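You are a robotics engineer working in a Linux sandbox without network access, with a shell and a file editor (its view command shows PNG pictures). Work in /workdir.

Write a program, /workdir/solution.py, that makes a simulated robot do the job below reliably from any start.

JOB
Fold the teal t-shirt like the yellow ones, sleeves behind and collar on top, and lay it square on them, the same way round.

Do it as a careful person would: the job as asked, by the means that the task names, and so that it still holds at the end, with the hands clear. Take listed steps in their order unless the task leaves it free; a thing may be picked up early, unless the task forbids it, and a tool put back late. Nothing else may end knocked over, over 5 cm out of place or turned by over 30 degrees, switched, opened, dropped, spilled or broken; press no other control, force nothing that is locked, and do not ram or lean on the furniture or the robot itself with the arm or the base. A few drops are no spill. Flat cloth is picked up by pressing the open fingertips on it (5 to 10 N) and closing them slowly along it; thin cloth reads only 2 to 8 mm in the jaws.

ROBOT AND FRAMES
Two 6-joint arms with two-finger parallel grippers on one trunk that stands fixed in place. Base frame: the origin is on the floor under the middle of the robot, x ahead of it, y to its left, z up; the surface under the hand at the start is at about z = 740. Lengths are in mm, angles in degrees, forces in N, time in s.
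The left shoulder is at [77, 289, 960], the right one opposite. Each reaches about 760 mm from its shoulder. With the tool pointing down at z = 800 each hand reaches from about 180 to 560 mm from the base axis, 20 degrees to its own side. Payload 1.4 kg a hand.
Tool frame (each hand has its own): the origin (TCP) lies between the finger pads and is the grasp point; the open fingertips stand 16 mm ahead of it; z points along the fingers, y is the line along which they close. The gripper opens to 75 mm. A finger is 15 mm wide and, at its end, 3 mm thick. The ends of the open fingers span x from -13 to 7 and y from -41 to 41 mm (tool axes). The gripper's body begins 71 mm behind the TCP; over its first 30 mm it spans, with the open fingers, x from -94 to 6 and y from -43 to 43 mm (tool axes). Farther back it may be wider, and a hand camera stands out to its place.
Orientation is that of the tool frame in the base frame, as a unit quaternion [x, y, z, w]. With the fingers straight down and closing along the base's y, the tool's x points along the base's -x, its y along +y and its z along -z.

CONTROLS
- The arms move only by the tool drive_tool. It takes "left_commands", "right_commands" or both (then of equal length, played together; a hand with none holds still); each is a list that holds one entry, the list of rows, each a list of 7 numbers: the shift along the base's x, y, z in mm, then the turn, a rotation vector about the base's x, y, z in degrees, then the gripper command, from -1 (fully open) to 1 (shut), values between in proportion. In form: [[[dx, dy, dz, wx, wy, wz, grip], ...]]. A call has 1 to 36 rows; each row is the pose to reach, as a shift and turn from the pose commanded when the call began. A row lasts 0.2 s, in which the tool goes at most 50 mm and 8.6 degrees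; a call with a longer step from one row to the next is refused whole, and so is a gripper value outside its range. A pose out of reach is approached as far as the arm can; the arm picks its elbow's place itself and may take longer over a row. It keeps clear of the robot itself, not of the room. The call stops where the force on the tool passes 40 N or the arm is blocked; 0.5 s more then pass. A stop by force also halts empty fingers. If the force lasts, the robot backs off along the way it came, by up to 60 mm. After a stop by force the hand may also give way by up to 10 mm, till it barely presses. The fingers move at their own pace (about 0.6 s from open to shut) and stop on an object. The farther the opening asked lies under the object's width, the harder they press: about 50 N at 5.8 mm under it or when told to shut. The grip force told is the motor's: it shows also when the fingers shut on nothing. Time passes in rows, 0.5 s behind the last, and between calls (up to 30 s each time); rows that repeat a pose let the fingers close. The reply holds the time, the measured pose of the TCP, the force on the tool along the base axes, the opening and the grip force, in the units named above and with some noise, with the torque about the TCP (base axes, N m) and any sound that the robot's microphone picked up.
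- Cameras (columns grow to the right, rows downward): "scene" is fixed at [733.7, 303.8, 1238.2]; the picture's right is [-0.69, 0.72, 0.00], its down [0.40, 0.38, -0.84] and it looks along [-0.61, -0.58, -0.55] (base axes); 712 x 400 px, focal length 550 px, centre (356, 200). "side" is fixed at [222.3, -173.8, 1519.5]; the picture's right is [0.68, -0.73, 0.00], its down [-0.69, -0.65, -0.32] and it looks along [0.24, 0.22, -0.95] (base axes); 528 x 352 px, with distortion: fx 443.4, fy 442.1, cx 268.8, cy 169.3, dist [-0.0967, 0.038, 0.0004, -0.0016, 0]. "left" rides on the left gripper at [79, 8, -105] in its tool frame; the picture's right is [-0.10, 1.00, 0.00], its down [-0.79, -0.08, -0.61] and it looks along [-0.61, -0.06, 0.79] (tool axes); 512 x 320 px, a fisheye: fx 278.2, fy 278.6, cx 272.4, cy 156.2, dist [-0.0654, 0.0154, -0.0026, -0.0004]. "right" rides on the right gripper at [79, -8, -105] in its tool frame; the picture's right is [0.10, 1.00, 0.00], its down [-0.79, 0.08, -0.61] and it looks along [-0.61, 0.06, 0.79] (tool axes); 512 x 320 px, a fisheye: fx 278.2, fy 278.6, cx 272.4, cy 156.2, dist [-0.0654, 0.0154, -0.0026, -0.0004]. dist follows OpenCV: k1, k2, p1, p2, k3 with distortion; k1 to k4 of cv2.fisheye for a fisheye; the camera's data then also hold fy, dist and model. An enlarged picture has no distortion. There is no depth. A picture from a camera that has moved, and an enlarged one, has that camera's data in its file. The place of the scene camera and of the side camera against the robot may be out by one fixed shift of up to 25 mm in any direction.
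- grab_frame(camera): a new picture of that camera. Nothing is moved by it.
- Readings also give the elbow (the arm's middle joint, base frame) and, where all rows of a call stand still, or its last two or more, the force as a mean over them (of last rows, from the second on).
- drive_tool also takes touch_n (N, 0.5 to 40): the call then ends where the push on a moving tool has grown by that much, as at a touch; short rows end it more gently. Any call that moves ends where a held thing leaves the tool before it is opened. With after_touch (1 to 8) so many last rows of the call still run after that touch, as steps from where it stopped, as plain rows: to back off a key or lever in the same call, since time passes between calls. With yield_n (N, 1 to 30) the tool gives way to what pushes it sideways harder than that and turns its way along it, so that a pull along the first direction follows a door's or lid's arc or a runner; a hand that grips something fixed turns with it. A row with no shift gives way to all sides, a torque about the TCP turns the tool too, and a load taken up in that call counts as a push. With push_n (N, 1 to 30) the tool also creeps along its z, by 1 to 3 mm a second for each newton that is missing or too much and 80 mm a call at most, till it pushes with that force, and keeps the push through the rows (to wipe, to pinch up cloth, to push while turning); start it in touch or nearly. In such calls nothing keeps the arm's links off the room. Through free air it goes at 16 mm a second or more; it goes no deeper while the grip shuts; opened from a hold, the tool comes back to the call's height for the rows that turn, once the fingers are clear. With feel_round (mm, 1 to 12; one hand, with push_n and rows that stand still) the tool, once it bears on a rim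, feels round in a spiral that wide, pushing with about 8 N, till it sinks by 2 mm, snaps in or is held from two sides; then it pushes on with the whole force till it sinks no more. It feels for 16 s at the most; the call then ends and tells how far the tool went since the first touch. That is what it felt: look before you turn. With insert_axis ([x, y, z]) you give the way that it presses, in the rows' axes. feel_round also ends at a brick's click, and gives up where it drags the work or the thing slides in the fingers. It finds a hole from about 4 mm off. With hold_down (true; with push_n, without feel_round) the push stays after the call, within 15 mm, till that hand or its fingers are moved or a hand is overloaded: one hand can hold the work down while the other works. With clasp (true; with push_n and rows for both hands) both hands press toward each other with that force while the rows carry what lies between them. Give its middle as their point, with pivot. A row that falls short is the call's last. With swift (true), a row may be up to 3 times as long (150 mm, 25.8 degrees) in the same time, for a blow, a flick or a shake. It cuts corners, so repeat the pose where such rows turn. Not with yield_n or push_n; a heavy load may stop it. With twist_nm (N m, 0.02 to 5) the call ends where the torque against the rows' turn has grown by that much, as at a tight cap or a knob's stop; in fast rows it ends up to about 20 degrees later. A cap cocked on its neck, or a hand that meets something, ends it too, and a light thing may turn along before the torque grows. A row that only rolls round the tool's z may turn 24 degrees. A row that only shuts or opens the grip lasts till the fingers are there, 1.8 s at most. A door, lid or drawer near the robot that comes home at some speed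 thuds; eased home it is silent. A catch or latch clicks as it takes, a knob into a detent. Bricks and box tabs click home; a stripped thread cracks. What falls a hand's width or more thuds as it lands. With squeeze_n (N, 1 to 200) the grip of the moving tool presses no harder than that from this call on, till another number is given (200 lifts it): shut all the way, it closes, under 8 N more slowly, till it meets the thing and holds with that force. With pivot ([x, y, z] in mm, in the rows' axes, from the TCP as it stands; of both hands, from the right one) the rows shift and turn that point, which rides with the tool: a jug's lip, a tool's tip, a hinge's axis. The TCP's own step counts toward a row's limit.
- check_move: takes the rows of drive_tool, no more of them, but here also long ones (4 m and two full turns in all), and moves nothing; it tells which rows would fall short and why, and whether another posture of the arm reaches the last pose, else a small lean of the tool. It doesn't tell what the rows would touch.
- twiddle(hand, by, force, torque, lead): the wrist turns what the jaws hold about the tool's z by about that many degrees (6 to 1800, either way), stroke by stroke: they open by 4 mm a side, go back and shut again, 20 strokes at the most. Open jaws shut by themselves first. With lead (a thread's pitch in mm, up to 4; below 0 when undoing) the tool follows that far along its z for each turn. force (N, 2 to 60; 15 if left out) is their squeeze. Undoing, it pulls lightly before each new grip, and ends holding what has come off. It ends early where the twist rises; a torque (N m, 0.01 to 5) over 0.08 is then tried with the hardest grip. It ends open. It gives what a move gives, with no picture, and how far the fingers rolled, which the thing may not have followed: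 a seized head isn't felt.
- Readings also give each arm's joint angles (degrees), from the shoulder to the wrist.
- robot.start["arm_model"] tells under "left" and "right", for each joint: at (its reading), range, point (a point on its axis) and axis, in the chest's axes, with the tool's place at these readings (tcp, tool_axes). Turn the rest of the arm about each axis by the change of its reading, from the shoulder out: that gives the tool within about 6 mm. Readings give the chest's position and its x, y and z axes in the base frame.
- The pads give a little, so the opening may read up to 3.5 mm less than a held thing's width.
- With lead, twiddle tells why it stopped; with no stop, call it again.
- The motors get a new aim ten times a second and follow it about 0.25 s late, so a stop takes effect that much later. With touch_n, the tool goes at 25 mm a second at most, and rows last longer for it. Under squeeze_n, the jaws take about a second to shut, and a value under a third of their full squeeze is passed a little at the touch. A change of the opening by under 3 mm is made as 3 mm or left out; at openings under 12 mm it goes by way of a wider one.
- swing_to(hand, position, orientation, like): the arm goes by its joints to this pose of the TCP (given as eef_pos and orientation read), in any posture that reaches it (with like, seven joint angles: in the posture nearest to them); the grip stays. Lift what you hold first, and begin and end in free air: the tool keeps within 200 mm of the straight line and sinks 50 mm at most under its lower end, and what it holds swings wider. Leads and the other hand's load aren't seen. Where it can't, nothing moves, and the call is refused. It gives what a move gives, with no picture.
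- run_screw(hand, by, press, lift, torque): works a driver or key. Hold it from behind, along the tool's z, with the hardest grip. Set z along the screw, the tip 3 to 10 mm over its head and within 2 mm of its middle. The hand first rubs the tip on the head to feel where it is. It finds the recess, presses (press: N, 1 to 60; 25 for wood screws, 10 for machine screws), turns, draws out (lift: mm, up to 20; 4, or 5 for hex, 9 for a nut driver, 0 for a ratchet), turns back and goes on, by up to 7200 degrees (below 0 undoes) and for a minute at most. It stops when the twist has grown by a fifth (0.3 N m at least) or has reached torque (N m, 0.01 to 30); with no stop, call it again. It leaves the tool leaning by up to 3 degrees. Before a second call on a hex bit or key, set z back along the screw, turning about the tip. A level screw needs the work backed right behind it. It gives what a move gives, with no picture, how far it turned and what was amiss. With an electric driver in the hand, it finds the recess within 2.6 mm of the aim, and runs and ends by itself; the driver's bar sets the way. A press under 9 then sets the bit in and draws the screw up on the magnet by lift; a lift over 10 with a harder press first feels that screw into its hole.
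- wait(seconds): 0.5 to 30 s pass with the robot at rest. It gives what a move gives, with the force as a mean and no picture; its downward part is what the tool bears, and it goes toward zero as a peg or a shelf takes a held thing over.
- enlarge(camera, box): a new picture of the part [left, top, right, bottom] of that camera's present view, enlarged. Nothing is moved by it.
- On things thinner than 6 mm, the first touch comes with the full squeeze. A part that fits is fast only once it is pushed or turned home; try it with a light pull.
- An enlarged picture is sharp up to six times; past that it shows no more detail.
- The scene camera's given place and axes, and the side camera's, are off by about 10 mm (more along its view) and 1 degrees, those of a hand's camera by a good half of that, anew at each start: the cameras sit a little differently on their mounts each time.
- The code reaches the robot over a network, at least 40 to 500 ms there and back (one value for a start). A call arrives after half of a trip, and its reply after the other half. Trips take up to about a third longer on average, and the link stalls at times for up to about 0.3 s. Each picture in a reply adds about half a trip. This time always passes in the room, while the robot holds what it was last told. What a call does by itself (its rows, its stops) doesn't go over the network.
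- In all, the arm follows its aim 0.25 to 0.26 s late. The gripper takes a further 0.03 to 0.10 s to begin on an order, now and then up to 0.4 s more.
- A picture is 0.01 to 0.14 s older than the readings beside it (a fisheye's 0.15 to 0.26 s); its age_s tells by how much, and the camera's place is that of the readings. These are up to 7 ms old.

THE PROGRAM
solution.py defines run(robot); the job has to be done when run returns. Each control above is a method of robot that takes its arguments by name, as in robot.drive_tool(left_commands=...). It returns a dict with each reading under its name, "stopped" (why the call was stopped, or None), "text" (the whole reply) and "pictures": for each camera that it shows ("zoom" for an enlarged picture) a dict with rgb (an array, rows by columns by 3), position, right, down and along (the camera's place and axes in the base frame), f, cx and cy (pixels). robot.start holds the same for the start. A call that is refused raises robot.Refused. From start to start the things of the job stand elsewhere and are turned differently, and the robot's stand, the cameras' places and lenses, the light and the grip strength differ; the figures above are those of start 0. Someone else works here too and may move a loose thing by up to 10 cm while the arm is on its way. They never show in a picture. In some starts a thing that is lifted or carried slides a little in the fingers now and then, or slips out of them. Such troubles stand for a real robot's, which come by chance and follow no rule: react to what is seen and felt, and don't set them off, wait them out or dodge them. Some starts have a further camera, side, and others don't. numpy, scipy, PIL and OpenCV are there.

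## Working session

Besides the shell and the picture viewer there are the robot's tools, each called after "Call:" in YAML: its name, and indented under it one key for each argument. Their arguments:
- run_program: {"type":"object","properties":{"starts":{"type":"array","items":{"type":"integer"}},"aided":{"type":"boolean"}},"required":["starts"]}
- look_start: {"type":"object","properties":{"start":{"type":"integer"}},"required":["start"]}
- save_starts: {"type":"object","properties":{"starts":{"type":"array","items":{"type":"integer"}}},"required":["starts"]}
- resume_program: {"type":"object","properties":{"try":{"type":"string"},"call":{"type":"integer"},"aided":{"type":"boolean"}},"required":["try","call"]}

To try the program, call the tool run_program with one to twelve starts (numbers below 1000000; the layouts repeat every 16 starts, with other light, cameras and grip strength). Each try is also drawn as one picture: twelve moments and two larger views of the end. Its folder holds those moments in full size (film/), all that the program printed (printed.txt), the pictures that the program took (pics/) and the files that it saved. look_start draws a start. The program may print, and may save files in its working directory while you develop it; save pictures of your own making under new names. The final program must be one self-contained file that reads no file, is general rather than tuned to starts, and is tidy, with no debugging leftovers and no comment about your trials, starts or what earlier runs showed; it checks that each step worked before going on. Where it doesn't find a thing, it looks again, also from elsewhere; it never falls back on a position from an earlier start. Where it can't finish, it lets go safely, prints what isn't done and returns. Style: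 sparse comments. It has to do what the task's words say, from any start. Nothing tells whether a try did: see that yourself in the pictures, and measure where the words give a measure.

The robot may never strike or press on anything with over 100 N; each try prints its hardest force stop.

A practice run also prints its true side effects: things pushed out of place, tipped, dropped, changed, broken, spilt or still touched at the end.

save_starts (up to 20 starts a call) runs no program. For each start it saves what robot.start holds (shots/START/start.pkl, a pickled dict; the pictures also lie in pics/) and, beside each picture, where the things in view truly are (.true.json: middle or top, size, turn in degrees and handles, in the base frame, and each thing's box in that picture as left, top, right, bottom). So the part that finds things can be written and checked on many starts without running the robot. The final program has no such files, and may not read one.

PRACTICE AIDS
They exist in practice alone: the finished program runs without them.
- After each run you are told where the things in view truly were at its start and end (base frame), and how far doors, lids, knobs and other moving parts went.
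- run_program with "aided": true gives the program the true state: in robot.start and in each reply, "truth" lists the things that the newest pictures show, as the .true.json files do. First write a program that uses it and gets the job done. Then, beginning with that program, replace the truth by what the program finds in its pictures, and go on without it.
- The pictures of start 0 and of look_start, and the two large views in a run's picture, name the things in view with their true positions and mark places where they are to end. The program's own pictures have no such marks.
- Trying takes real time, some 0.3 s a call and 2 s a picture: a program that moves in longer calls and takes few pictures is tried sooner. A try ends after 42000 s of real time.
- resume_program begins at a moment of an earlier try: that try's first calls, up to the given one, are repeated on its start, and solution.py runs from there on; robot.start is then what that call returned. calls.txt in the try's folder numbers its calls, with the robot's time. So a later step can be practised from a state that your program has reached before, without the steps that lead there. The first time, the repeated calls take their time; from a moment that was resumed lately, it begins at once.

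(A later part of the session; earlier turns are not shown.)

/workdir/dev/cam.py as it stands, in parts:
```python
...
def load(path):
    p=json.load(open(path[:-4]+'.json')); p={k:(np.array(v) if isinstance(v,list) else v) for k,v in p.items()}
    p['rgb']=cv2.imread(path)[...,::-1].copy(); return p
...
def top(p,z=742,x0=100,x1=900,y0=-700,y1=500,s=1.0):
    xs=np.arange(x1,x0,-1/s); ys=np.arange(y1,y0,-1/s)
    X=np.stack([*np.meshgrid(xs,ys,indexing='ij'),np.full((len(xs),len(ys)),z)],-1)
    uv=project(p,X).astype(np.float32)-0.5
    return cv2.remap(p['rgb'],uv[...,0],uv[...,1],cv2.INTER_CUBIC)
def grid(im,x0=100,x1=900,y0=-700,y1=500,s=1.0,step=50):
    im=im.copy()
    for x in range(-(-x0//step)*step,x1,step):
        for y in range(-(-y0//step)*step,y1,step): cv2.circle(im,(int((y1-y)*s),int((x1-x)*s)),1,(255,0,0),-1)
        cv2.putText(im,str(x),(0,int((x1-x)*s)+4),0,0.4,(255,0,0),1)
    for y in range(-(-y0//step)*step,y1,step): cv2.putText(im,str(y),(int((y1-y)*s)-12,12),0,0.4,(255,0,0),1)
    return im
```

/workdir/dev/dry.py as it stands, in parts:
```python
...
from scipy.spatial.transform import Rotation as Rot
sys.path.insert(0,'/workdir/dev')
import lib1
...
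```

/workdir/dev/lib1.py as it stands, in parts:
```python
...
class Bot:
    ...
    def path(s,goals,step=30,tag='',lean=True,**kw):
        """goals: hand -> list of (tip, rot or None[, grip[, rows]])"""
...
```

Call:
run_program:
  starts: [1,33,177,49,81,161,17,65]
  aided: true

```text
start 1: the program ran to its end; ended at 91 s after 53 calls; force stops 0; side effects: none; picture: runs/006_start1/film.png
truly, at the start (base frame, mm): teal t-shirt middle [474.0, -15.0, 742.0], its own corners (two of the hem, then the upper outer ends) [[243.0, 152.0, 742.0], [243.0, -181.0, 742.0], [589.0, -267.0, 743.0], [589.0, 237.0, 743.0]], the middle of its top edge [677.0, -15.0, 742.0], 100% lying open; folded yellow t-shirt middle [423.0, -389.0, 771.0], turned -90.0 degrees; folded yellow t-shirt middle [433.0, -386.0, 750.0], turned -93.0 degrees; wooden tray middle [403.0, 425.0, 752.0], turned -90.0 degrees
truly, at the end (base frame, mm): teal t-shirt middle [449.0, -377.0, 800.0], its own corners (two of the hem, then the upper outer ends) [[448.0, -319.0, 783.0], [467.0, -424.0, 783.0], [541.0, -361.0, 773.0], [484.0, -280.0, 741.0]], the middle of its top edge [537.0, -400.0, 793.0], 27% lying open; folded yellow t-shirt middle [423.0, -389.0, 771.0], turned -90.0 degrees; folded yellow t-shirt middle [433.0, -386.0, 750.0], turned -93.0 degrees; wooden tray middle [403.0, 425.0, 752.0], turned -90.0 degrees
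 262.0, 880.0] err=[-2.0, 2.0, 0.0] [1.0, -0.0, 0.0] F=[-3.2, -2.1, 0.0] w=25.1 
     r tip=[363.0, 9.0, 990.0] err=[-1.0, 3.0, -15.0] [-0.0, 2.0, 1.0] F=[-0.2, -0.5, -3.0] w=3.7
   truth {"centre":[369,1,863],"top_z":1005,"own_corners":[[310,-62,750],[436,-42,776],[361,21,767],[294,-19,741]],"lies_open":0.15,"neck":[406,21,793]}
[34] carry t=71.4 real=1599  
     l tip=[423.0, 65.0, 880.0] err=[-7.0, 5.0, -0.0] [1.0, 0.0, -0.0] F=[-6.4, 1.3, 0.2] w=25.1 
     r tip=[434.0, -218.0, 1027.0] err=[4.0, 2.0, -3.0] [-2.0, 0.0, 2.0] F=[5.2, 1.9, 2.8] w=3.7
[35] carry t=73.4 real=1659  
     l tip=[425.0, 64.0, 880.0] err=[-5.0, 4.0, -0.0] [0.0, 0.0, -0.0] F=[-5.7, 0.9, -0.7] w=25.1 
     r tip=[518.0, -391.0, 1002.0] err=[-7.0, -2.0, -5.0] [-1.0, 1.0, -2.0] F=[-7.0, 1.6, -5.5] w=3.7
   truth {"centre":[521,-377,876],"top_z":1015,"own_corners":[[446,-319,783],[471,-425,783],[542,-348,780],[487,-285,763]],"lies_open":0.15,"neck":[541,-394,799]}
[39] lay t=77.6 real=1806  
     l tip=[425.0, 64.0, 880.0] err=[-5.0, 4.0, 0.0] [0.0, 0.0, -0.0] F=[-5.5, 1.1, -0.2] w=25.1 
     r tip=[422.0, -386.0, 871.0] err=[-8.0, 3.0, -11.0] [1.0, 4.0, -1.0] F=[4.0, -1.7, -0.5] w=3.7
   truth {"centre":[498,-375,803],"top_z":885,"own_corners":[[447,-319,783],[472,-425,783],[541,-350,770],[491,-284,741]],"lies_open":0.21,"neck":[562,-403,742]}
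[43] lay t=81.5 real=1962  
     l tip=[426.0, 64.0, 881.0] err=[-4.0, 4.0, 1.0] [0.0, 0.0, -0.0] F=[-5.4, 1.0, 0.3] w=25.1 
     r tip=[331.0, -389.0, 800.0] err=[0.0, 0.0, 0.0] [1.0, 1.0, -1.0] F=[1.4, 0.7, 3.2] w=3.7
   truth {"centre":[447,-377,800],"top_z":843,"own_corners":[[448,-319,783],[467,-424,783],[542,-361,775],[483,-280,741]],"lies_open":0.27,"neck":[534,-398,794]}
[47] release t=85.5 real=2068  
     l tip=[426.0, 63.0, 881.0] err=[-4.0, 3.0, 1.0] [0.0, 0.0, -0.0] F=[-4.2, 1.5, -0.1] w=25.1 
     r tip=[313.0, -401.0, 920.0] err=[11.0, -12.0, 2.0] [-4.0, -3.0, -1.0] F=[2.5, 2.7, -0.2] w=34.8
   truth {"centre":[449,-377,800],"top_z":842,"own_corners":[[448,-319,783],[467,-424,783],[541,-361,773],[484,-280,741]],"lies_open":0.27,"neck":[537,-400,793]}
[50] go t=89.1 real=2080  
     l tip=[426.0, 63.0, 881.0] err=[-4.0, 3.0, 1.0] [0.0, 0.0, -0.0] F=[-4.5, 1.4, 0.4] w=25.1 
     r tip=[306.0, -549.0, 951.0] err=[6.0, 1.0, 1.0] [0.0, -3.0, -2.0] F=[-5.3, 3.1, -1.2] w=34.8
   truth {"centre":[449,-377,800],"top_z":842,"own_corners":[[448,-319,783],[467,-424,783],[541,-361,773],[484,-280,741]],"lies_open":0.27,"neck":[537,-400,793]}

start 33: the program ran to its end; ended at 86 s after 53 calls; force stops 0; side effects: none; picture: runs/006_start33/film.png
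truly, at the start (base frame, mm): teal t-shirt middle [474.0, -15.0, 742.0], its own corners (two of the hem, then the upper outer ends) [[242.0, 152.0, 742.0], [243.0, -181.0, 742.0], [589.0, -267.0, 743.0], [589.0, 238.0, 743.0]], the middle of its top edge [677.0, -15.0, 742.0], 100% lying open; folded yellow t-shirt middle [423.0, -389.0, 771.0], turned -90.0 degrees; wooden tray middle [403.0, 425.0, 752.0], turned -90.0 degrees; folded yellow t-shirt middle [433.0, -386.0, 750.0], turned -93.0 degrees
truly, at the end (base frame, mm): teal t-shirt middle [445.0, -384.0, 801.0], its own corners (two of the hem, then the upper outer ends) [[469.0, -348.0, 783.0], [456.0, -442.0, 783.0], [548.0, -381.0, 783.0], [503.0, -269.0, 741.0]], the middle of its top edge [526.0, -409.0, 787.0], 26% lying open; folded yellow t-shirt middle [423.0, -389.0, 771.0], turned -90.0 degrees; folded yellow t-shirt middle [433.0, -386.0, 750.0], turned -93.0 degrees; wooden tray middle [403.0, 425.0, 752.0], turned -90.0 degrees
377.0, 259.0, 879.0] err=[-3.0, -1.0, -1.0] [1.0, -0.0, -0.0] F=[-4.1, -2.5, -0.5] w=24.6 
     r tip=[383.0, 7.0, 990.0] err=[1.0, 2.0, -15.0] [-1.0, 2.0, 0.0] F=[1.3, 0.1, -2.9] w=3.0
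   truth {"centre":[393,2,865],"top_z":1005,"own_corners":[[340,-50,751],[453,-61,778],[380,7,770],[338,4,741]],"lies_open":0.15,"neck":[419,6,790]}
[34] carry t=70.1 real=1603  
     l tip=[423.0, 64.0, 879.0] err=[-7.0, 4.0, -1.0] [0.0, 0.0, -0.0] F=[-6.1, 1.5, -0.8] w=24.6 
     r tip=[431.0, -217.0, 1027.0] err=[1.0, 3.0, -3.0] [-2.0, 1.0, 3.0] F=[4.7, 0.9, 2.0] w=3.0
[35] carry t=72.1 real=1657  
     l tip=[424.0, 62.0, 880.0] err=[-6.0, 2.0, 0.0] [0.0, 0.0, 0.0] F=[-6.1, 2.8, -0.2] w=24.6 
     r tip=[529.0, -390.0, 1015.0] err=[-0.0, -1.0, -1.0] [-2.0, 0.0, -1.0] F=[-8.0, 3.4, -5.5] w=3.0
   truth {"centre":[536,-383,891],"top_z":1026,"own_corners":[[472,-348,783],[479,-442,792],[562,-371,790],[510,-291,779]],"lies_open":0.15,"neck":[549,-399,810]}
[39] lay t=75.5 real=1765  
     l tip=[425.0, 62.0, 880.0] err=[-5.0, 2.0, 0.0] [0.0, 0.0, 0.0] F=[-7.0, 1.3, 0.8] w=24.6 
     r tip=[416.0, -384.0, 870.0] err=[-8.0, 5.0, -12.0] [1.0, 4.0, -1.0] F=[5.7, -1.0, -0.7] w=3.0
   truth {"centre":[494,-382,805],"top_z":885,"own_corners":[[469,-348,783],[473,-444,783],[553,-365,741],[502,-269,741]],"lies_open":0.21,"neck":[555,-395,747]}
[43] lay t=78.6 real=1874  
     l tip=[425.0, 62.0, 881.0] err=[-5.0, 2.0, 1.0] [0.0, 0.0, -0.0] F=[-5.8, 1.5, 0.6] w=24.6 
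     r tip=[325.0, -387.0, 801.0] err=[1.0, 2.0, 1.0] [0.0, 1.0, -1.0] F=[2.0, 1.1, 3.5] w=3.0
   truth {"centre":[444,-384,801],"top_z":832,"own_corners":[[469,-348,783],[456,-442,783],[548,-381,783],[503,-269,741]],"lies_open":0.26,"neck":[526,-409,787]}
[47] release t=81.6 real=1974  
     l tip=[425.0, 62.0, 881.0] err=[-5.0, 2.0, 1.0] [0.0, 0.0, 0.0] F=[-6.2, 1.7, -0.1] w=24.6 
     r tip=[310.0, -401.0, 921.0] err=[14.0, -12.0, 3.0] [-3.0, -2.0, -1.0] F=[0.0, 1.1, -1.1] w=35.1
   truth {"centre":[445,-384,801],"top_z":833,"own_corners":[[469,-348,783],[456,-442,783],[548,-381,783],[503,-269,741]],"lies_open":0.26,"neck":[526,-409,787]}
[50] go t=84.5 real=1985  
     l tip=[425.0, 62.0, 881.0] err=[-5.0, 2.0, 1.0] [0.0, 0.0, 0.0] F=[-4.7, 2.1, -0.8] w=24.6 
     r tip=[307.0, -550.0, 951.0] err=[7.0, -0.0, 1.0] [0.0, -3.0, -2.0] F=[-3.5, 2.4, -2.7] w=35.1
   truth {"centre":[445,-384,801],"top_z":833,"own_corners":[[469,-348,783],[456,-442,783],[548,-381,783],[503,-269,741]],"lies_open":0.26,"neck":[526,-409,787]}

start 177: the program ran to its end; ended at 98 s after 53 calls; force stops 0; side effects: none; picture: runs/006_start177/film.png
truly, at the start (base frame, mm): teal t-shirt middle [474.0, -15.0, 742.0], its own corners (two of the hem, then the upper outer ends) [[242.0, 152.0, 742.0], [243.0, -181.0, 742.0], [589.0, -267.0, 743.0], [589.0, 238.0, 743.0]], the middle of its top edge [677.0, -15.0, 742.0], 100% lying open; folded yellow t-shirt middle [423.0, -389.0, 771.0], turned -90.0 degrees; folded yellow t-shirt middle [433.0, -386.0, 750.0], turned -93.0 degrees; wooden tray middle [403.0, 425.0, 752.0], turned -90.0 degrees
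truly, at the end (base frame, mm): teal t-shirt middle [458.0, -384.0, 801.0], its own corners (two of the hem, then the upper outer ends) [[520.0, -288.0, 754.0], [476.0, -421.0, 783.0], [551.0, -384.0, 759.0], [542.0, -298.0, 743.0]], the middle of its top edge [535.0, -424.0, 788.0], 23% lying open; folded yellow t-shirt middle [423.0, -389.0, 771.0], turned -90.0 degrees; folded yellow t-shirt middle [433.0, -386.0, 750.0], turned -93.0 degrees; wooden tray middle [403.0, 425.0, 752.0], turned -90.0 degrees
77.0, 261.0, 881.0] err=[-3.0, 1.0, 1.0] [1.0, -0.0, 0.0] F=[-4.2, -2.8, -0.3] w=24.8 
     r tip=[376.0, 9.0, 987.0] err=[-1.0, -1.0, -18.0] [-0.0, 2.0, 1.0] F=[-0.3, -2.0, -3.4] w=2.7
   truth {"centre":[387,3,860],"top_z":1005,"own_corners":[[341,-51,742],[443,-57,773],[415,3,760],[343,2,741]],"lies_open":0.14,"neck":[435,42,795]}
[34] carry t=81.7 real=2001  
     l tip=[423.0, 64.0, 881.0] err=[-7.0, 4.0, 1.0] [0.0, 0.0, -1.0] F=[-7.3, 0.9, 0.0] w=24.8 
     r tip=[434.0, -220.0, 1023.0] err=[4.0, 0.0, -7.0] [-2.0, 1.0, 3.0] F=[5.6, 1.7, 2.9] w=2.4
[35] carry t=83.7 real=2045  
     l tip=[425.0, 62.0, 882.0] err=[-5.0, 2.0, 2.0] [0.0, 1.0, 0.0] F=[-7.5, 1.4, -0.2] w=24.8 
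     r tip=[543.0, -394.0, 1004.0] err=[-2.0, -5.0, -3.0] [-2.0, 0.0, -2.0] F=[-7.2, 1.9, -5.0] w=2.4
   truth {"centre":[547,-386,876],"top_z":1014,"own_corners":[[521,-289,771],[487,-415,783],[554,-378,771],[550,-307,758]],"lies_open":0.14,"neck":[548,-422,801]}
[39] lay t=87.3 real=2129  
     l tip=[425.0, 62.0, 882.0] err=[-5.0, 2.0, 2.0] [0.0, 0.0, 0.0] F=[-5.9, 2.0, -0.1] w=24.8 
     r tip=[434.0, -388.0, 872.0] err=[-6.0, 1.0, -10.0] [1.0, 3.0, -0.0] F=[5.0, -1.4, -0.5] w=2.4
   truth {"centre":[510,-381,800],"top_z":884,"own_corners":[[508,-288,741],[485,-415,783],[552,-375,741],[543,-296,741]],"lies_open":0.2,"neck":[565,-424,745]}
[43] lay t=90.6 real=2224  
     l tip=[425.0, 62.0, 883.0] err=[-5.0, 2.0, 3.0] [0.0, 0.0, 0.0] F=[-5.3, 1.1, -0.2] w=24.8 
     r tip=[331.0, -389.0, 800.0] err=[0.0, -0.0, -0.0] [0.0, 1.0, -0.0] F=[3.1, -0.7, 0.0] w=2.4
   truth {"centre":[456,-384,801],"top_z":842,"own_corners":[[520,-285,759],[476,-421,783],[554,-384,763],[542,-298,745]],"lies_open":0.23,"neck":[532,-424,788]}
[47] release t=93.6 real=2302  
     l tip=[426.0, 62.0, 883.0] err=[-4.0, 2.0, 3.0] [0.0, 0.0, 0.0] F=[-5.1, 1.5, 0.5] w=24.8 
     r tip=[319.0, -396.0, 924.0] err=[8.0, -7.0, -1.0] [-2.0, -2.0, -1.0] F=[0.7, 1.5, -1.4] w=34.8
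   truth {"centre":[458,-384,801],"top_z":841,"own_corners":[[520,-288,754],[476,-421,783],[551,-384,759],[542,-298,743]],"lies_open":0.23,"neck":[535,-424,788]}
[50] go t=96.6 real=2311  
     l tip=[426.0, 62.0, 883.0] err=[-4.0, 2.0, 3.0] [0.0, 0.0, 0.0] F=[-5.0, 1.5, -0.2] w=24.8 
     r tip=[310.0, -545.0, 952.0] err=[10.0, 5.0, 2.0] [0.0, -3.0, -2.0] F=[-3.2, 4.3, -2.3] w=34.8
   truth {"centre":[458,-384,801],"top_z":841,"own_corners":[[520,-288,754],[476,-421,783],[551,-384,759],[542,-298,743]],"lies_open":0.23,"neck":[535,-424,788]}

start 49: the program ran to its end; ended at 98 s after 53 calls; force stops 0; side effects: none; picture: runs/006_start49/film.png
truly, at the start (base frame, mm): teal t-shirt middle [474.0, -15.0, 742.0], its own corners (two of the hem, then the upper outer ends) [[243.0, 152.0, 742.0], [243.0, -181.0, 742.0], [589.0, -267.0, 743.0], [589.0, 237.0, 743.0]], the middle of its top edge [677.0, -15.0, 742.0], 100% lying open; folded yellow t-shirt middle [423.0, -389.0, 771.0], turned -90.0 degrees; folded yellow t-shirt middle [433.0, -386.0, 750.0], turned -93.0 degrees; wooden tray middle [403.0, 425.0, 752.0], turned -90.0 degrees
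truly, at the end (base frame, mm): teal t-shirt middle [427.0, -386.0, 802.0], its own corners (two of the hem, then the upper outer ends) [[430.0, -306.0, 783.0], [449.0, -444.0, 783.0], [493.0, -420.0, 783.0], [476.0, -320.0, 783.0]], the middle of its top edge [509.0, -404.0, 786.0], 27% lying open; folded yellow t-shirt middle [423.0, -389.0, 771.0], turned -90.0 degrees; folded yellow t-shirt middle [433.0, -386.0, 750.0], turned -93.0 degrees; wooden tray middle [403.0, 425.0, 752.0], turned -90.0 degrees
, 879.0] err=[-3.0, -1.0, -1.0] [1.0, -0.0, 0.0] F=[-3.4, -2.0, -0.3] w=24.6 
     r tip=[381.0, -2.0, 990.0] err=[-1.0, 1.0, -15.0] [-0.0, 2.0, 1.0] F=[1.0, -1.0, -3.9] w=3.3
   truth {"centre":[398,-9,875],"top_z":1015,"own_corners":[[327,-59,764],[464,-58,800],[441,-24,777],[362,-20,744]],"lies_open":0.14,"neck":[433,-3,795]}
[34] carry t=84.6 real=2149  
     l tip=[423.0, 62.0, 880.0] err=[-7.0, 2.0, 0.0] [0.0, 0.0, -0.0] F=[-8.1, 1.0, 0.4] w=24.6 
     r tip=[432.0, -220.0, 1026.0] err=[2.0, 0.0, -4.0] [-1.0, 1.0, 2.0] F=[4.5, 2.7, 2.3] w=3.3
[35] carry t=86.4 real=2190  
     l tip=[425.0, 61.0, 881.0] err=[-5.0, 1.0, 1.0] [0.0, 0.0, -0.0] F=[-6.3, 2.2, 0.0] w=24.6 
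     r tip=[497.0, -392.0, 1009.0] err=[-10.0, -3.0, -2.0] [-1.0, 2.0, -2.0] F=[-5.5, 2.3, -4.3] w=3.3
   truth {"centre":[494,-388,893],"top_z":1030,"own_corners":[[437,-313,798],[442,-428,802],[490,-417,783],[475,-326,782]],"lies_open":0.15,"neck":[503,-404,808]}
[39] lay t=89.3 real=2259  
     l tip=[425.0, 61.0, 881.0] err=[-5.0, 1.0, 1.0] [0.0, -0.0, -0.0] F=[-6.8, 1.9, -0.3] w=24.6 
     r tip=[413.0, -387.0, 874.0] err=[-4.0, 2.0, -8.0] [0.0, 3.0, -0.0] F=[5.5, -0.3, 0.0] w=3.3
   truth {"centre":[470,-385,812],"top_z":891,"own_corners":[[435,-309,783],[451,-437,783],[494,-418,783],[476,-326,783]],"lies_open":0.21,"neck":[521,-399,783]}
[43] lay t=91.8 real=2320  
     l tip=[426.0, 61.0, 881.0] err=[-4.0, 1.0, 1.0] [0.0, -0.0, -0.0] F=[-5.7, 0.7, -0.2] w=24.6 
     r tip=[328.0, -389.0, 800.0] err=[1.0, 0.0, -0.0] [1.0, 2.0, -1.0] F=[0.4, 1.7, 2.7] w=3.3
   truth {"centre":[426,-387,803],"top_z":837,"own_corners":[[430,-306,783],[449,-444,783],[493,-420,783],[477,-320,783]],"lies_open":0.26,"neck":[509,-405,787]}
[47] release t=94.4 real=2362  
     l tip=[426.0, 60.0, 881.0] err=[-4.0, 0.0, 1.0] [0.0, -0.0, -0.0] F=[-4.8, 0.8, -0.1] w=24.6 
     r tip=[306.0, -395.0, 919.0] err=[7.0, -6.0, 0.0] [-2.0, -1.0, -0.0] F=[1.6, 1.0, -2.7] w=35.4
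   truth {"centre":[427,-386,802],"top_z":838,"own_corners":[[430,-306,783],[449,-444,783],[493,-420,783],[476,-320,783]],"lies_open":0.27,"neck":[509,-404,786]}
[50] go t=97.0 real=2370  
     l tip=[426.0, 60.0, 881.0] err=[-4.0, 0.0, 1.0] [0.0, -0.0, -0.0] F=[-5.1, 0.6, 0.0] w=24.6 
     r tip=[307.0, -549.0, 949.0] err=[7.0, 1.0, -1.0] [0.0, -3.0, -2.0] F=[-3.7, 3.1, -2.4] w=35.4
   truth {"centre":[427,-386,802],"top_z":838,"own_corners":[[430,-306,783],[449,-444,783],[493,-420,783],[476,-320,783]],"lies_open":0.27,"neck":[509,-404,786]}

start 81: the program ran to its end; ended at 94 s after 39 calls; force stops 0; side effects: none; picture: runs/006_start81/film.png
truly, at the start (base frame, mm): teal t-shirt middle [474.0, -15.0, 742.0], its own corners (two of the hem, then the upper outer ends) [[243.0, 152.0, 742.0], [243.0, -181.0, 742.0], [589.0, -267.0, 743.0], [589.0, 237.0, 743.0]], the middle of its top edge [677.0, -15.0, 742.0], 100% lying open; folded yellow t-shirt middle [423.0, -389.0, 771.0], turned -90.0 degrees; folded yellow t-shirt middle [433.0, -386.0, 750.0], turned -93.0 degrees; wooden tray middle [403.0, 425.0, 752.0], turned -90.0 degrees
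truly, at the end (base frame, mm): teal t-shirt middle [378.0, -71.0, 752.0], its own corners (two of the hem, then the upper outer ends) [[479.0, 18.0, 746.0], [446.0, -146.0, 745.0], [460.0, -65.0, 748.0], [454.0, -68.0, 743.0]], the middle of its top edge [489.0, -68.0, 742.0], 31% lying open; folded yellow t-shirt middle [423.0, -389.0, 771.0], turned -90.0 degrees; wooden tray middle [403.0, 425.0, 752.0], turned -90.0 degrees; folded yellow t-shirt middle [433.0, -386.0, 750.0], turned -93.0 degrees
 1.0, 9.0] [1.0, 0.0, -1.0] F=[-1.4, -1.2, 2.0] w=75.0
[24] turn t=55.3 real=1282  
     l tip=[549.0, 104.0, 811.0] err=[6.0, 0.0, -9.0] [-1.0, -2.0, 1.0] F=[-2.7, 1.6, 2.3] w=74.9 
     r tip=[356.0, -98.0, 809.0] err=[4.0, -3.0, -11.0] [-0.0, -1.0, 1.0] F=[0.1, -0.7, -1.6] w=75.0
[25] go t=57.8 real=1289  
     l tip=[338.0, 328.0, 912.0] err=[8.0, -2.0, -18.0] [0.0, -1.0, 2.0] F=[2.6, 0.0, 1.9] w=74.9 
     r tip=[331.0, -330.0, 923.0] err=[1.0, 0.0, -7.0] [-1.0, 0.0, -3.0] F=[1.2, 0.6, -1.7] w=75.0
   truth {"centre":[461,7,747],"top_z":766,"own_corners":[[247,-83,742],[288,-146,742],[530,112,745],[575,18,741]],"lies_open":0.54,"neck":[626,113,742]}
[28] press t=62.3 real=1352  
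     l tip=[426.0, 39.0, 746.0] err=[14.0, -12.0, 12.0] [-3.0, -3.0, -0.0] F=[-5.7, 3.9, 12.6] w=64.8 
     r tip=[484.0, -55.0, 748.0] err=[5.0, -1.0, 14.0] [-0.0, -1.0, -1.0] F=[-0.9, -1.4, 2.1] w=62.9
[29] pinch t=71.6 real=1663  
     l tip=[431.0, 33.0, 746.0] err=[19.0, -18.0, 12.0] [-4.0, -4.0, -0.0] F=[-4.6, 3.1, 10.4] w=4.8 
     r tip=[485.0, -53.0, 747.0] err=[7.0, 1.0, 13.0] [0.0, -1.0, -1.0] F=[1.7, -0.7, 4.8] w=6.4
   truth {"centre":[471,-3,748],"top_z":778,"own_corners":[[280,-65,742],[327,-137,741],[522,92,746],[568,1,742]],"lies_open":0.44,"neck":[615,87,742]}
[32] lift t=75.0 real=1803  
     l tip=[511.0, 7.0, 968.0] err=[1.0, 2.0, -12.0] [-2.0, -1.0, 3.0] F=[-8.2, 5.5, -2.9] w=4.6 
     r tip=[505.0, -120.0, 972.0] err=[-5.0, 5.0, -8.0] [-0.0, 2.0, 3.0] F=[7.6, 2.5, 3.0] w=6.3
   truth {"centre":[506,-62,877],"top_z":992,"own_corners":[[499,11,763],[500,-123,786],[511,-54,798],[500,-75,809]],"lies_open":0.11,"neck":[527,-55,769]}
[35] lay t=79.5 real=1975  
     l tip=[304.0, -2.0, 753.0] err=[9.0, -7.0, -5.0] [-2.0, -2.0, -0.0] F=[1.9, 0.9, 4.3] w=4.6 
     r tip=[296.0, -125.0, 761.0] err=[1.0, -0.0, 3.0] [-0.0, 1.0, 1.0] F=[1.6, -1.6, 3.3] w=6.3
[36] release t=91.2 real=2275  
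     l tip=[285.0, 21.0, 829.0] err=[3.0, -1.0, -23.0] [-1.0, -1.0, -0.0] F=[0.6, 1.5, -2.6] w=29.5 
     r tip=[290.0, -134.0, 853.0] err=[7.0, 8.0, 1.0] [2.0, -2.0, -0.0] F=[-0.9, -0.1, -2.3] w=30.2
[37] go t=93.6 real=2284  
     l tip=[330.0, 328.0, 909.0] err=[-0.0, -2.0, -21.0] [-0.0, -1.0, 0.0] F=[-6.0, -0.9, -1.8] w=29.5 
     r tip=[332.0, -325.0, 928.0] err=[2.0, 5.0, -2.0] [1.0, -1.0, 0.0] F=[-4.7, 1.4, -2.8] w=30.2
   truth {"centre":[378,-71,752],"top_z":774,"own_corners":[[479,18,746],[446,-146,745],[460,-65,748],[454,-68,743]],"lies_open":0.31,"neck":[489,-68,742]}

start 161: the program ran to its end; ended at 104 s after 39 calls; force stops 0; side effects: none; picture: runs/006_start161/film.png
truly, at the start (base frame, mm): teal t-shirt middle [474.0, -15.0, 742.0], its own corners (two of the hem, then the upper outer ends) [[243.0, 152.0, 742.0], [243.0, -181.0, 742.0], [589.0, -267.0, 743.0], [589.0, 237.0, 743.0]], the middle of its top edge [677.0, -15.0, 742.0], 100% lying open; folded yellow t-shirt middle [423.0, -389.0, 771.0], turned -90.0 degrees; folded yellow t-shirt middle [433.0, -386.0, 750.0], turned -93.0 degrees; wooden tray middle [403.0, 425.0, 752.0], turned -90.0 degrees
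truly, at the end (base frame, mm): teal t-shirt middle [380.0, -56.0, 752.0], its own corners (two of the hem, then the upper outer ends) [[479.0, 35.0, 745.0], [436.0, -163.0, 741.0], [462.0, -137.0, 741.0], [425.0, -61.0, 745.0]], the middle of its top edge [491.0, -12.0, 742.0], 36% lying open; folded yellow t-shirt middle [423.0, -389.0, 771.0], turned -90.0 degrees; folded yellow t-shirt middle [433.0, -386.0, 750.0], turned -93.0 degrees; wooden tray middle [403.0, 425.0, 752.0], turned -90.0 degrees
 1.0, 11.0] [0.0, 1.0, -1.0] F=[-0.9, -0.6, 1.4] w=75.1
[24] turn t=63.8 real=1494  
     l tip=[552.0, 101.0, 837.0] err=[14.0, -3.0, 17.0] [-2.0, -4.0, 1.0] F=[-4.8, 3.5, 2.0] w=75.1 
     r tip=[355.0, -98.0, 810.0] err=[6.0, -3.0, -10.0] [-0.0, -1.0, 0.0] F=[0.2, -0.9, -0.5] w=75.1
[25] go t=66.3 real=1502  
     l tip=[337.0, 328.0, 928.0] err=[7.0, -2.0, -2.0] [1.0, -1.0, 2.0] F=[2.6, 0.1, 2.8] w=75.1 
     r tip=[332.0, -330.0, 924.0] err=[2.0, -0.0, -6.0] [-1.0, 0.0, -3.0] F=[0.7, 0.4, -2.5] w=75.1
   truth {"centre":[451,9,746],"top_z":763,"own_corners":[[236,-84,742],[285,-153,742],[522,111,745],[568,22,741]],"lies_open":0.55,"neck":[618,117,742]}
[28] press t=70.8 real=1532  
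     l tip=[413.0, 51.0, 748.0] err=[8.0, -1.0, 14.0] [-0.0, -1.0, -0.0] F=[-0.2, 0.3, 4.6] w=55.1 
     r tip=[480.0, -57.0, 748.0] err=[7.0, -4.0, 14.0] [-1.0, -1.0, -1.0] F=[0.6, -0.9, 1.7] w=54.0
[29] pinch t=79.2 real=1833  
     l tip=[417.0, 48.0, 749.0] err=[12.0, -3.0, 15.0] [-1.0, -2.0, 0.0] F=[-0.1, 2.7, 4.7] w=6.7 
     r tip=[480.0, -55.0, 746.0] err=[7.0, -3.0, 12.0] [-0.0, -1.0, -1.0] F=[-4.1, -3.2, 3.0] w=2.2
   truth {"centre":[451,11,747],"top_z":770,"own_corners":[[249,-54,742],[299,-141,741],[504,103,745],[562,21,741]],"lies_open":0.51,"neck":[598,121,742]}
[32] lift t=83.5 real=2003  
     l tip=[511.0, 7.0, 987.0] err=[1.0, 2.0, 7.0] [-1.0, -1.0, 2.0] F=[-9.9, 5.4, -5.8] w=6.3 
     r tip=[506.0, -119.0, 973.0] err=[-4.0, 6.0, -7.0] [-0.0, 1.0, 2.0] F=[7.9, 2.0, 3.0] w=2.2
   truth {"centre":[508,-45,881],"top_z":1001,"own_corners":[[500,31,772],[466,-161,769],[500,-110,775],[502,-62,850]],"lies_open":0.12,"neck":[519,11,788]}
[35] lay t=88.9 real=2171  
     l tip=[298.0, 4.0, 765.0] err=[3.0, -1.0, 7.0] [-0.0, 0.0, -0.0] F=[1.1, 0.7, 2.6] w=6.7 
     r tip=[294.0, -127.0, 760.0] err=[-1.0, -1.0, 2.0] [-0.0, 1.0, 1.0] F=[1.0, -2.2, 3.5] w=2.2
[36] release t=100.4 real=2398  
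     l tip=[287.0, 19.0, 849.0] err=[5.0, -3.0, -3.0] [-1.0, -1.0, -0.0] F=[0.8, 0.6, -1.2] w=30.3 
     r tip=[289.0, -138.0, 853.0] err=[6.0, 4.0, 1.0] [2.0, -2.0, -0.0] F=[-2.1, 1.2, -1.4] w=30.3
[37] go t=102.9 real=2405  
     l tip=[329.0, 328.0, 929.0] err=[-1.0, -2.0, -1.0] [-0.0, -1.0, 1.0] F=[-5.0, -1.1, -2.8] w=30.3 
     r tip=[332.0, -324.0, 928.0] err=[2.0, 6.0, -2.0] [1.0, -2.0, -0.0] F=[-5.4, 2.1, -1.7] w=30.3
   truth {"centre":[380,-56,752],"top_z":776,"own_corners":[[479,35,745],[436,-163,741],[462,-137,741],[425,-61,745]],"lies_open":0.36,"neck":[491,-12,742]}

start 17: the program ran to its end; ended at 100 s after 53 calls; force stops 0; side effects: none; picture: runs/006_start17/film.png
truly, at the start (base frame, mm): teal t-shirt middle [474.0, -15.0, 742.0], its own corners (two of the hem, then the upper outer ends) [[243.0, 152.0, 742.0], [243.0, -181.0, 742.0], [589.0, -267.0, 743.0], [589.0, 237.0, 743.0]], the middle of its top edge [677.0, -15.0, 742.0], 100% lying open; folded yellow t-shirt middle [423.0, -389.0, 771.0], turned -90.0 degrees; folded yellow t-shirt middle [433.0, -386.0, 750.0], turned -93.0 degrees; wooden tray middle [403.0, 425.0, 752.0], turned -90.0 degrees
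truly, at the end (base frame, mm): teal t-shirt middle [446.0, -376.0, 801.0], its own corners (two of the hem, then the upper outer ends) [[473.0, -357.0, 783.0], [459.0, -430.0, 783.0], [549.0, -396.0, 772.0], [467.0, -291.0, 741.0]], the middle of its top edge [526.0, -425.0, 791.0], 25% lying open; folded yellow t-shirt middle [423.0, -389.0, 771.0], turned -90.0 degrees; folded yellow t-shirt middle [433.0, -386.0, 750.0], turned -93.0 degrees; wooden tray middle [403.0, 425.0, 752.0], turned -90.0 degrees
80.0, 263.0, 879.0] err=[-0.0, 3.0, -1.0] [1.0, -0.0, 0.0] F=[-3.3, -2.8, -0.1] w=24.8 
     r tip=[369.0, 3.0, 988.0] err=[-1.0, 3.0, -17.0] [-0.0, 3.0, 1.0] F=[0.0, -1.7, -3.6] w=3.6
   truth {"centre":[381,-2,864],"top_z":1006,"own_corners":[[332,-53,756],[446,-62,774],[428,2,759],[323,-1,743]],"lies_open":0.15,"neck":[456,3,798]}
[34] carry t=87.5 real=2247  
     l tip=[423.0, 64.0, 880.0] err=[-7.0, 4.0, 0.0] [0.0, 0.0, -0.0] F=[-6.7, 1.4, 0.1] w=24.8 
     r tip=[433.0, -220.0, 1026.0] err=[3.0, -0.0, -4.0] [-2.0, 1.0, 2.0] F=[4.8, 2.3, 3.0] w=3.6
[35] carry t=89.3 real=2286  
     l tip=[424.0, 63.0, 881.0] err=[-6.0, 3.0, 1.0] [0.0, 0.0, 0.0] F=[-8.0, 3.1, -1.2] w=24.8 
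     r tip=[525.0, -394.0, 1008.0] err=[-2.0, -5.0, -4.0] [-2.0, 1.0, -2.0] F=[-6.2, 2.6, -4.1] w=3.6
   truth {"centre":[527,-385,883],"top_z":1019,"own_corners":[[480,-357,783],[459,-429,783],[549,-392,771],[483,-295,780]],"lies_open":0.14,"neck":[533,-423,803]}
[39] lay t=92.0 real=2351  
     l tip=[425.0, 63.0, 881.0] err=[-5.0, 3.0, 1.0] [0.0, 0.0, 0.0] F=[-7.8, 2.1, -1.4] w=24.8 
     r tip=[419.0, -387.0, 870.0] err=[-8.0, 2.0, -12.0] [1.0, 4.0, -1.0] F=[4.6, -1.6, -0.6] w=3.4
   truth {"centre":[502,-378,809],"top_z":885,"own_corners":[[477,-357,783],[460,-429,783],[540,-400,759],[481,-291,755]],"lies_open":0.19,"neck":[542,-434,776]}
[43] lay t=94.4 real=2412  
     l tip=[425.0, 63.0, 881.0] err=[-5.0, 3.0, 1.0] [0.0, 0.0, 0.0] F=[-5.2, 1.8, 0.0] w=24.8 
     r tip=[327.0, -390.0, 798.0] err=[-0.0, -1.0, -2.0] [1.0, 2.0, -1.0] F=[2.1, 0.7, 3.6] w=3.6
   truth {"centre":[445,-377,801],"top_z":835,"own_corners":[[473,-357,783],[459,-430,783],[548,-395,773],[468,-291,741]],"lies_open":0.25,"neck":[525,-424,791]}
[47] release t=96.5 real=2449  
     l tip=[425.0, 63.0, 881.0] err=[-5.0, 3.0, 1.0] [0.0, 0.0, 0.0] F=[-4.6, 1.4, 0.6] w=24.8 
     r tip=[301.0, -399.0, 912.0] err=[6.0, -10.0, -1.0] [-3.0, -1.0, -1.0] F=[2.9, 2.9, -3.8] w=35.4
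   truth {"centre":[446,-376,801],"top_z":836,"own_corners":[[473,-357,783],[459,-430,783],[549,-396,772],[467,-291,741]],"lies_open":0.25,"neck":[526,-425,791]}
[50] go t=99.2 real=2459  
     l tip=[425.0, 62.0, 882.0] err=[-5.0, 2.0, 2.0] [0.0, 0.0, 0.0] F=[-5.5, 1.2, 0.1] w=24.8 
     r tip=[307.0, -549.0, 951.0] err=[7.0, 1.0, 1.0] [1.0, -3.0, -2.0] F=[-3.5, 4.1, -2.3] w=35.4
   truth {"centre":[446,-376,801],"top_z":836,"own_corners":[[473,-357,783],[459,-430,783],[549,-396,772],[467,-291,741]],"lies_open":0.25,"neck":[526,-425,791]}

start 65: the program ran to its end; ended at 91 s after 53 calls; force stops 0; side effects: none; picture: runs/006_start65/film.png
truly, at the start (base frame, mm): teal t-shirt middle [474.0, -15.0, 742.0], its own corners (two of the hem, then the upper outer ends) [[243.0, 152.0, 742.0], [243.0, -181.0, 742.0], [589.0, -267.0, 743.0], [589.0, 237.0, 743.0]], the middle of its top edge [677.0, -15.0, 742.0], 100% lying open; folded yellow t-shirt middle [423.0, -389.0, 771.0], turned -90.0 degrees; folded yellow t-shirt middle [433.0, -386.0, 750.0], turned -93.0 degrees; wooden tray middle [403.0, 425.0, 752.0], turned -90.0 degrees
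truly, at the end (base frame, mm): teal t-shirt middle [443.0, -383.0, 806.0], its own corners (two of the hem, then the upper outer ends) [[443.0, -305.0, 787.0], [446.0, -398.0, 783.0], [539.0, -378.0, 782.0], [467.0, -293.0, 769.0]], the middle of its top edge [523.0, -431.0, 787.0], 23% lying open; folded yellow t-shirt middle [423.0, -389.0, 771.0], turned -90.0 degrees; folded yellow t-shirt middle [433.0, -386.0, 750.0], turned -93.0 degrees; wooden tray middle [403.0, 425.0, 752.0], turned -90.0 degrees
7.0, 261.0, 880.0] err=[-3.0, 1.0, -0.0] [1.0, -0.0, -0.0] F=[-3.0, -2.2, -0.8] w=24.8 
     r tip=[388.0, 10.0, 988.0] err=[-1.0, 3.0, -17.0] [-0.0, 2.0, 1.0] F=[0.8, -1.1, -2.7] w=3.7
   truth {"centre":[397,1,866],"top_z":1012,"own_corners":[[337,-43,746],[408,-61,774],[414,12,774],[345,1,741]],"lies_open":0.14,"neck":[458,20,796]}
[34] carry t=76.5 real=1931  
     l tip=[423.0, 65.0, 880.0] err=[-7.0, 5.0, 0.0] [0.0, 0.0, -0.0] F=[-5.9, 1.1, 0.6] w=24.8 
     r tip=[429.0, -221.0, 1024.0] err=[-1.0, -1.0, -6.0] [-2.0, 1.0, 2.0] F=[5.1, 2.6, 2.7] w=3.7
[35] carry t=78.5 real=1976  
     l tip=[424.0, 63.0, 881.0] err=[-6.0, 3.0, 1.0] [0.0, 0.0, 0.0] F=[-6.7, 1.9, -0.1] w=24.8 
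     r tip=[521.0, -392.0, 1005.0] err=[-4.0, -3.0, -2.0] [-1.0, 1.0, -2.0] F=[-5.2, 2.5, -4.7] w=3.7
   truth {"centre":[524,-383,882],"top_z":1022,"own_corners":[[454,-309,783],[446,-398,783],[549,-381,785],[483,-289,779]],"lies_open":0.16,"neck":[546,-428,807]}
[39] lay t=81.4 real=2056  
     l tip=[425.0, 63.0, 882.0] err=[-5.0, 3.0, 2.0] [0.0, 0.0, 0.0] F=[-5.2, 2.1, -0.1] w=24.8 
     r tip=[423.0, -386.0, 871.0] err=[-8.0, 3.0, -11.0] [1.0, 4.0, -1.0] F=[4.6, -1.5, -0.4] w=3.7
   truth {"centre":[491,-384,808],"top_z":893,"own_corners":[[451,-306,784],[446,-398,783],[547,-380,741],[470,-294,768]],"lies_open":0.2,"neck":[563,-431,744]}
[43] lay t=84.2 real=2144  
     l tip=[425.0, 63.0, 882.0] err=[-5.0, 3.0, 2.0] [0.0, 0.0, 0.0] F=[-6.7, 0.7, 0.3] w=24.8 
     r tip=[332.0, -391.0, 801.0] err=[1.0, -2.0, 1.0] [1.0, 1.0, -1.0] F=[1.9, 0.8, 3.0] w=3.7
   truth {"centre":[441,-383,806],"top_z":844,"own_corners":[[443,-306,785],[446,-398,783],[539,-378,782],[468,-293,769]],"lies_open":0.23,"neck":[522,-432,789]}
[47] release t=87.1 real=2215  
     l tip=[425.0, 63.0, 882.0] err=[-5.0, 3.0, 2.0] [0.0, 0.0, 0.0] F=[-4.9, 0.5, 0.2] w=24.8 
     r tip=[314.0, -402.0, 922.0] err=[12.0, -13.0, 3.0] [-3.0, -3.0, -1.0] F=[1.4, 2.6, -0.9] w=34.7
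   truth {"centre":[443,-383,806],"top_z":845,"own_corners":[[443,-305,787],[446,-398,783],[539,-378,782],[467,-293,769]],"lies_open":0.23,"neck":[523,-431,787]}
[50] go t=89.8 real=2225  
     l tip=[426.0, 63.0, 882.0] err=[-4.0, 3.0, 2.0] [0.0, 0.0, 0.0] F=[-5.2, 0.9, -1.1] w=24.8 
     r tip=[306.0, -549.0, 952.0] err=[6.0, 1.0, 2.0] [0.0, -3.0, -2.0] F=[-4.6, 4.3, -2.6] w=34.7
   truth {"centre":[443,-383,806],"top_z":845,"own_corners":[[443,-305,787],[446,-398,783],[539,-378,782],[467,-293,769]],"lies_open":0.23,"neck":[523,-431,787]}
```

```bash
cd /workdir; ls runs
```

```text
002_start1
003_start1
005_start1
005_start177
005_start33
005_start49
005_start81
006_start1
006_start161
006_start17
006_start177
006_start33
006_start49
006_start65
006_start81
```

```bash
cd /workdir/runs; cat > /workdir/dev/tops.py <<'E'
import sys,os; sys.path.insert(0,'/workdir/dev')
from cam import *
out=sys.argv[1]; cols=int(sys.argv[2]); z,x0,x1,y0,y1=map(int,sys.argv[3].split(',')[:5]); s=float(sys.argv[3].split(',')[5]); ims=[]
for f in sys.argv[4:]:
    a=grid(top(load(f),z,x0,x1,y0,y1,s),x0,x1,y0,y1,s); a=np.clip(a*(140/max(60,np.median(a[a>0]))),0,255).astype(np.uint8)
    cv2.putText(a,f.split('/')[-3].split('start')[-1]+' '+os.path.basename(f)[:-4],(40,30),0,0.6,(255,255,0),2); ims.append(a[...,::-1])
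while len(ims)%cols: ims.append(ims[0]*0)
cv2.imwrite(out,np.vstack([np.hstack(ims[i:i+cols]) for i in range(0,len(ims),cols)]))
E
python3 ../dev/tops.py /tmp/a.png 3 745,220,560,-260,290,1.1 $(for d in 006_start{1,33,177,49,81,161,17,65}; do ls $d/pics/*side.png | sed -n 2p; done)
for d in 006_start{1,33,177,49,81,161,17,65}; do echo $d; grep truth $d/printed.txt | head -5 | cut -c10-; done; grep -A2 -E 'press|pinch' 006_start33/printed.txt | head -24
```

```text
006_start1
{"centre":[471,15,742],"top_z":747,"own_corners":[[303,-213,742],[635,-218,743],[724,125,742],[220,132,742]],"lies_open":1,"neck":[472,215,742]}
{"centre":[396,22,744],"top_z":762,"own_corners":[[329,-208,742],[532,-208,742],[616,139,742],[411,120,741]],"lies_open":0.78,"neck":[362,222,742]}
{"centre":[309,21,814],"top_z":918,"own_corners":[[331,-210,742],[315,-203,853],[318,144,766],[418,121,741]],"lies_open":0.28,"neck":[298,220,822]}
{"centre":[367,23,748],"top_z":773,"own_corners":[[338,-204,741],[402,-200,741],[325,141,745],[418,122,741]],"lies_open":0.5,"neck":[359,221,742]}
{"centre":[367,23,747],"top_z":763,"own_corners":[[338,-204,742],[401,-200,741],[325,141,745],[418,122,741]],"lies_open":0.52,"neck":[359,220,742]}
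006_start33
{"centre":[474,16,742],"top_z":747,"own_corners":[[309,-213,742],[641,-215,742],[726,129,742],[222,131,742]],"lies_open":1,"neck":[473,217,742]}
{"centre":[397,23,745],"top_z":762,"own_corners":[[332,-207,742],[533,-207,742],[616,140,742],[406,125,741]],"lies_open":0.79,"neck":[364,223,742]}
{"centre":[322,22,804],"top_z":908,"own_corners":[[335,-207,742],[336,-204,831],[340,146,750],[420,129,742]],"lies_open":0.26,"neck":[321,220,810]}
{"centre":[382,23,749],"top_z":780,"own_corners":[[351,-206,742],[422,-202,742],[348,143,744],[429,130,741]],"lies_open":0.5,"neck":[379,220,742]}
{"centre":[382,23,748],"top_z":763,"own_corners":[[352,-205,742],[420,-201,741],[348,143,744],[429,130,741]],"lies_open":0.52,"neck":[378,219,742]}
006_start177
{"centre":[474,15,742],"top_z":747,"own_corners":[[310,-216,742],[642,-214,742],[724,131,742],[221,128,742]],"lies_open":1,"neck":[471,216,742]}
{"centre":[391,25,744],"top_z":761,"own_corners":[[330,-210,742],[534,-201,742],[607,148,742],[420,132,741]],"lies_open":0.79,"neck":[351,224,742]}
{"centre":[304,20,820],"top_z":925,"own_corners":[[340,-214,742],[320,-204,855],[310,140,770],[422,133,741]],"lies_open":0.27,"neck":[289,219,830]}
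{"centre":[378,25,749],"top_z":777,"own_corners":[[341,-212,742],[431,-199,742],[320,140,745],[425,135,741]],"lies_open":0.51,"neck":[368,225,742]}
{"centre":[379,25,747],"top_z":762,"own_corners":[[341,-211,742],[430,-198,741],[320,140,745],[425,135,741]],"lies_open":0.55,"neck":[368,224,742]}
006_start49
{"centre":[471,15,742],"top_z":747,"own_corners":[[305,-213,742],[637,-216,742],[722,126,742],[219,131,742]],"lies_open":1,"neck":[471,215,742]}
{"centre":[395,19,745],"top_z":765,"own_corners":[[324,-209,742],[530,-211,742],[615,135,742],[410,116,746]],"lies_open":0.77,"neck":[361,219,742]}
{"centre":[321,16,816],"top_z":922,"own_corners":[[323,-213,742],[333,-205,845],[365,126,771],[429,118,743]],"lies_open":0.26,"neck":[310,214,821]}
{"centre":[388,16,749],"top_z":781,"own_corners":[[327,-216,742],[435,-206,741],[369,124,744],[440,119,741]],"lies_open":0.5,"neck":[382,212,742]}
{"centre":[389,16,747],"top_z":764,"own_corners":[[327,-216,742],[435,-206,741],[369,124,744],[440,119,741]],"lies_open":0.53,"neck":[382,211,742]}
006_start81
{"centre":[474,17,742],"top_z":747,"own_corners":[[310,-213,742],[642,-213,742],[724,132,742],[221,130,742]],"lies_open":1,"neck":[471,217,742]}
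{"centre":[401,22,745],"top_z":761,"own_corners":[[336,-209,742],[535,-209,743],[618,138,742],[422,127,744]],"lies_open":0.78,"neck":[366,221,742]}
{"centre":[309,20,823],"top_z":934,"own_corners":[[340,-211,742],[319,-206,864],[313,139,775],[429,126,742]],"lies_open":0.27,"neck":[294,217,837]}
{"centre":[397,22,748],"top_z":776,"own_corners":[[355,-208,742],[438,-206,742],[345,135,745],[449,125,741]],"lies_open":0.51,"neck":[393,218,742]}
{"centre":[397,21,747],"top_z":766,"own_corners":[[355,-208,742],[438,-206,741],[344,135,745],[449,124,741]],"lies_open":0.52,"neck":[394,218,742]}
006_start161
{"centre":[470,16,742],"top_z":747,"own_corners":[[301,-211,742],[634,-217,743],[723,126,742],[220,134,742]],"lies_open":1,"neck":[472,217,742]}
{"centre":[395,23,744],"top_z":762,"own_corners":[[331,-210,742],[535,-205,743],[614,143,742],[417,125,741]],"lies_open":0.79,"neck":[361,222,742]}
{"centre":[310,20,816],"top_z":920,"own_corners":[[334,-212,742],[323,-208,862],[317,138,769],[427,128,741]],"lies_open":0.28,"neck":[294,221,826]}
{"centre":[379,22,748],"top_z":775,"own_corners":[[339,-210,742],[441,-202,742],[331,136,745],[430,129,741]],"lies_open":0.51,"neck":[375,221,742]}
{"centre":[380,22,747],"top_z":763,"own_corners":[[339,-210,742],[439,-203,741],[331,135,745],[430,129,741]],"lies_open":0.55,"neck":[375,221,742]}
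006_start17
{"centre":[472,16,742],"top_z":747,"own_corners":[[307,-213,742],[640,-214,742],[723,130,742],[220,131,742]],"lies_open":1,"neck":[471,217,742]}
{"centre":[392,22,745],"top_z":767,"own_corners":[[314,-208,742],[531,-208,742],[613,140,742],[404,117,746]],"lies_open":0.79,"neck":[360,221,742]}
{"centre":[306,15,821],"top_z":929,"own_corners":[[312,-217,742],[321,-210,865],[315,136,770],[412,117,741]],"lies_open":0.25,"neck":[297,215,830]}
{"centre":[373,18,749],"top_z":781,"own_corners":[[316,-214,742],[423,-208,742],[324,134,745],[416,117,741]],"lies_open":0.51,"neck":[369,217,742]}
{"centre":[374,17,747],"top_z":776,"own_corners":[[316,-214,742],[423,-208,743],[324,132,745],[416,115,741]],"lies_open":0.56,"neck":[370,214,742]}
006_start65
{"centre":[471,15,742],"top_z":747,"own_corners":[[305,-214,742],[637,-216,742],[723,128,742],[219,130,742]],"lies_open":1,"neck":[470,216,742]}
{"centre":[395,22,745],"top_z":764,"own_corners":[[330,-211,742],[531,-208,742],[613,139,742],[413,120,741]],"lies_open":0.77,"neck":[359,221,742]}
{"centre":[327,21,801],"top_z":892,"own_corners":[[334,-211,742],[338,-208,832],[363,135,751],[416,122,741]],"lies_open":0.24,"neck":[309,220,811]}
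{"centre":[390,23,749],"top_z":774,"own_corners":[[336,-208,742],[434,-207,741],[378,137,745],[434,122,741]],"lies_open":0.51,"neck":[394,222,742]}
{"centre":[391,23,747],"top_z":764,"own_corners":[[336,-208,742],[433,-207,742],[378,137,745],[434,122,741]],"lies_open":0.54,"neck":[393,221,742]}
[4] press t=15.6 real=255  
     l tip=[387.0, 184.0, 743.0] err=[5.0, -0.0, 12.0] [0.0, -1.0, 1.0] F=[0.2, -0.4, 6.7] w=48.3 
     r tip=[386.0, -179.0, 742.0] err=[4.0, 1.0, 11.0] [0.0, -1.0, -1.0] F=[-0.4, -1.5, 4.8] w=51.0
[5] pinch t=19.1 real=395  
     l tip=[389.0, 184.0, 743.0] err=[7.0, -1.0, 12.0] [0.0, -1.0, 0.0] F=[-0.4, 0.6, 7.5] w=3.8 
     r tip=[387.0, -179.0, 742.0] err=[5.0, 1.0, 11.0] [0.0, -1.0, -1.0] F=[-2.4, -0.3, 5.7] w=3.8
--
[10] press t=34.1 real=763  
     l tip=[458.0, 190.0, 743.0] err=[3.0, -2.0, 12.0] [0.0, -1.0, 0.0] F=[-1.8, 0.0, 5.2] w=49.7 
     r tip=[458.0, -175.0, 743.0] err=[-1.0, -1.0, 12.0] [-1.0, -0.0, -0.0] F=[-5.3, -1.9, 4.1] w=50.0
[11] pinch t=36.1 real=845  
     l tip=[451.0, 189.0, 743.0] err=[21.0, -3.0, 12.0] [-0.0, -3.0, -0.0] F=[6.0, -1.1, 4.3] w=3.8 
     r tip=[453.0, -173.0, 743.0] err=[19.0, 1.0, 12.0] [0.0, -3.0, 0.0] F=[6.3, 1.4, 5.8] w=3.5
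--
[24] press t=58.5 real=1329  
     l tip=[377.0, 259.0, 878.0] err=[-3.0, -1.0, -2.0] [1.0, -0.0, -0.0] F=[-5.5, -3.2, -0.3] w=24.6 
     r tip=[383.0, 7.0, 745.0] err=[1.0, 2.0, 13.0] [1.0, -0.0, 1.0] F=[-1.2, -1.6, 2.8] w=54.5
[25] pinch t=61.4 real=1399  
     l tip=[377.0, 259.0, 878.0] err=[-3.0, -1.0, -2.0] [1.0, -0.0, -0.0] F=[-5.0, -2.9, -0.5] w=24.6 
     r tip=[384.0, 9.0, 744.0] err=[2.0, 4.0, 12.0] [1.0, -0.0, 1.0] F=[-0.9, -0.4, 2.5] w=3.0
```

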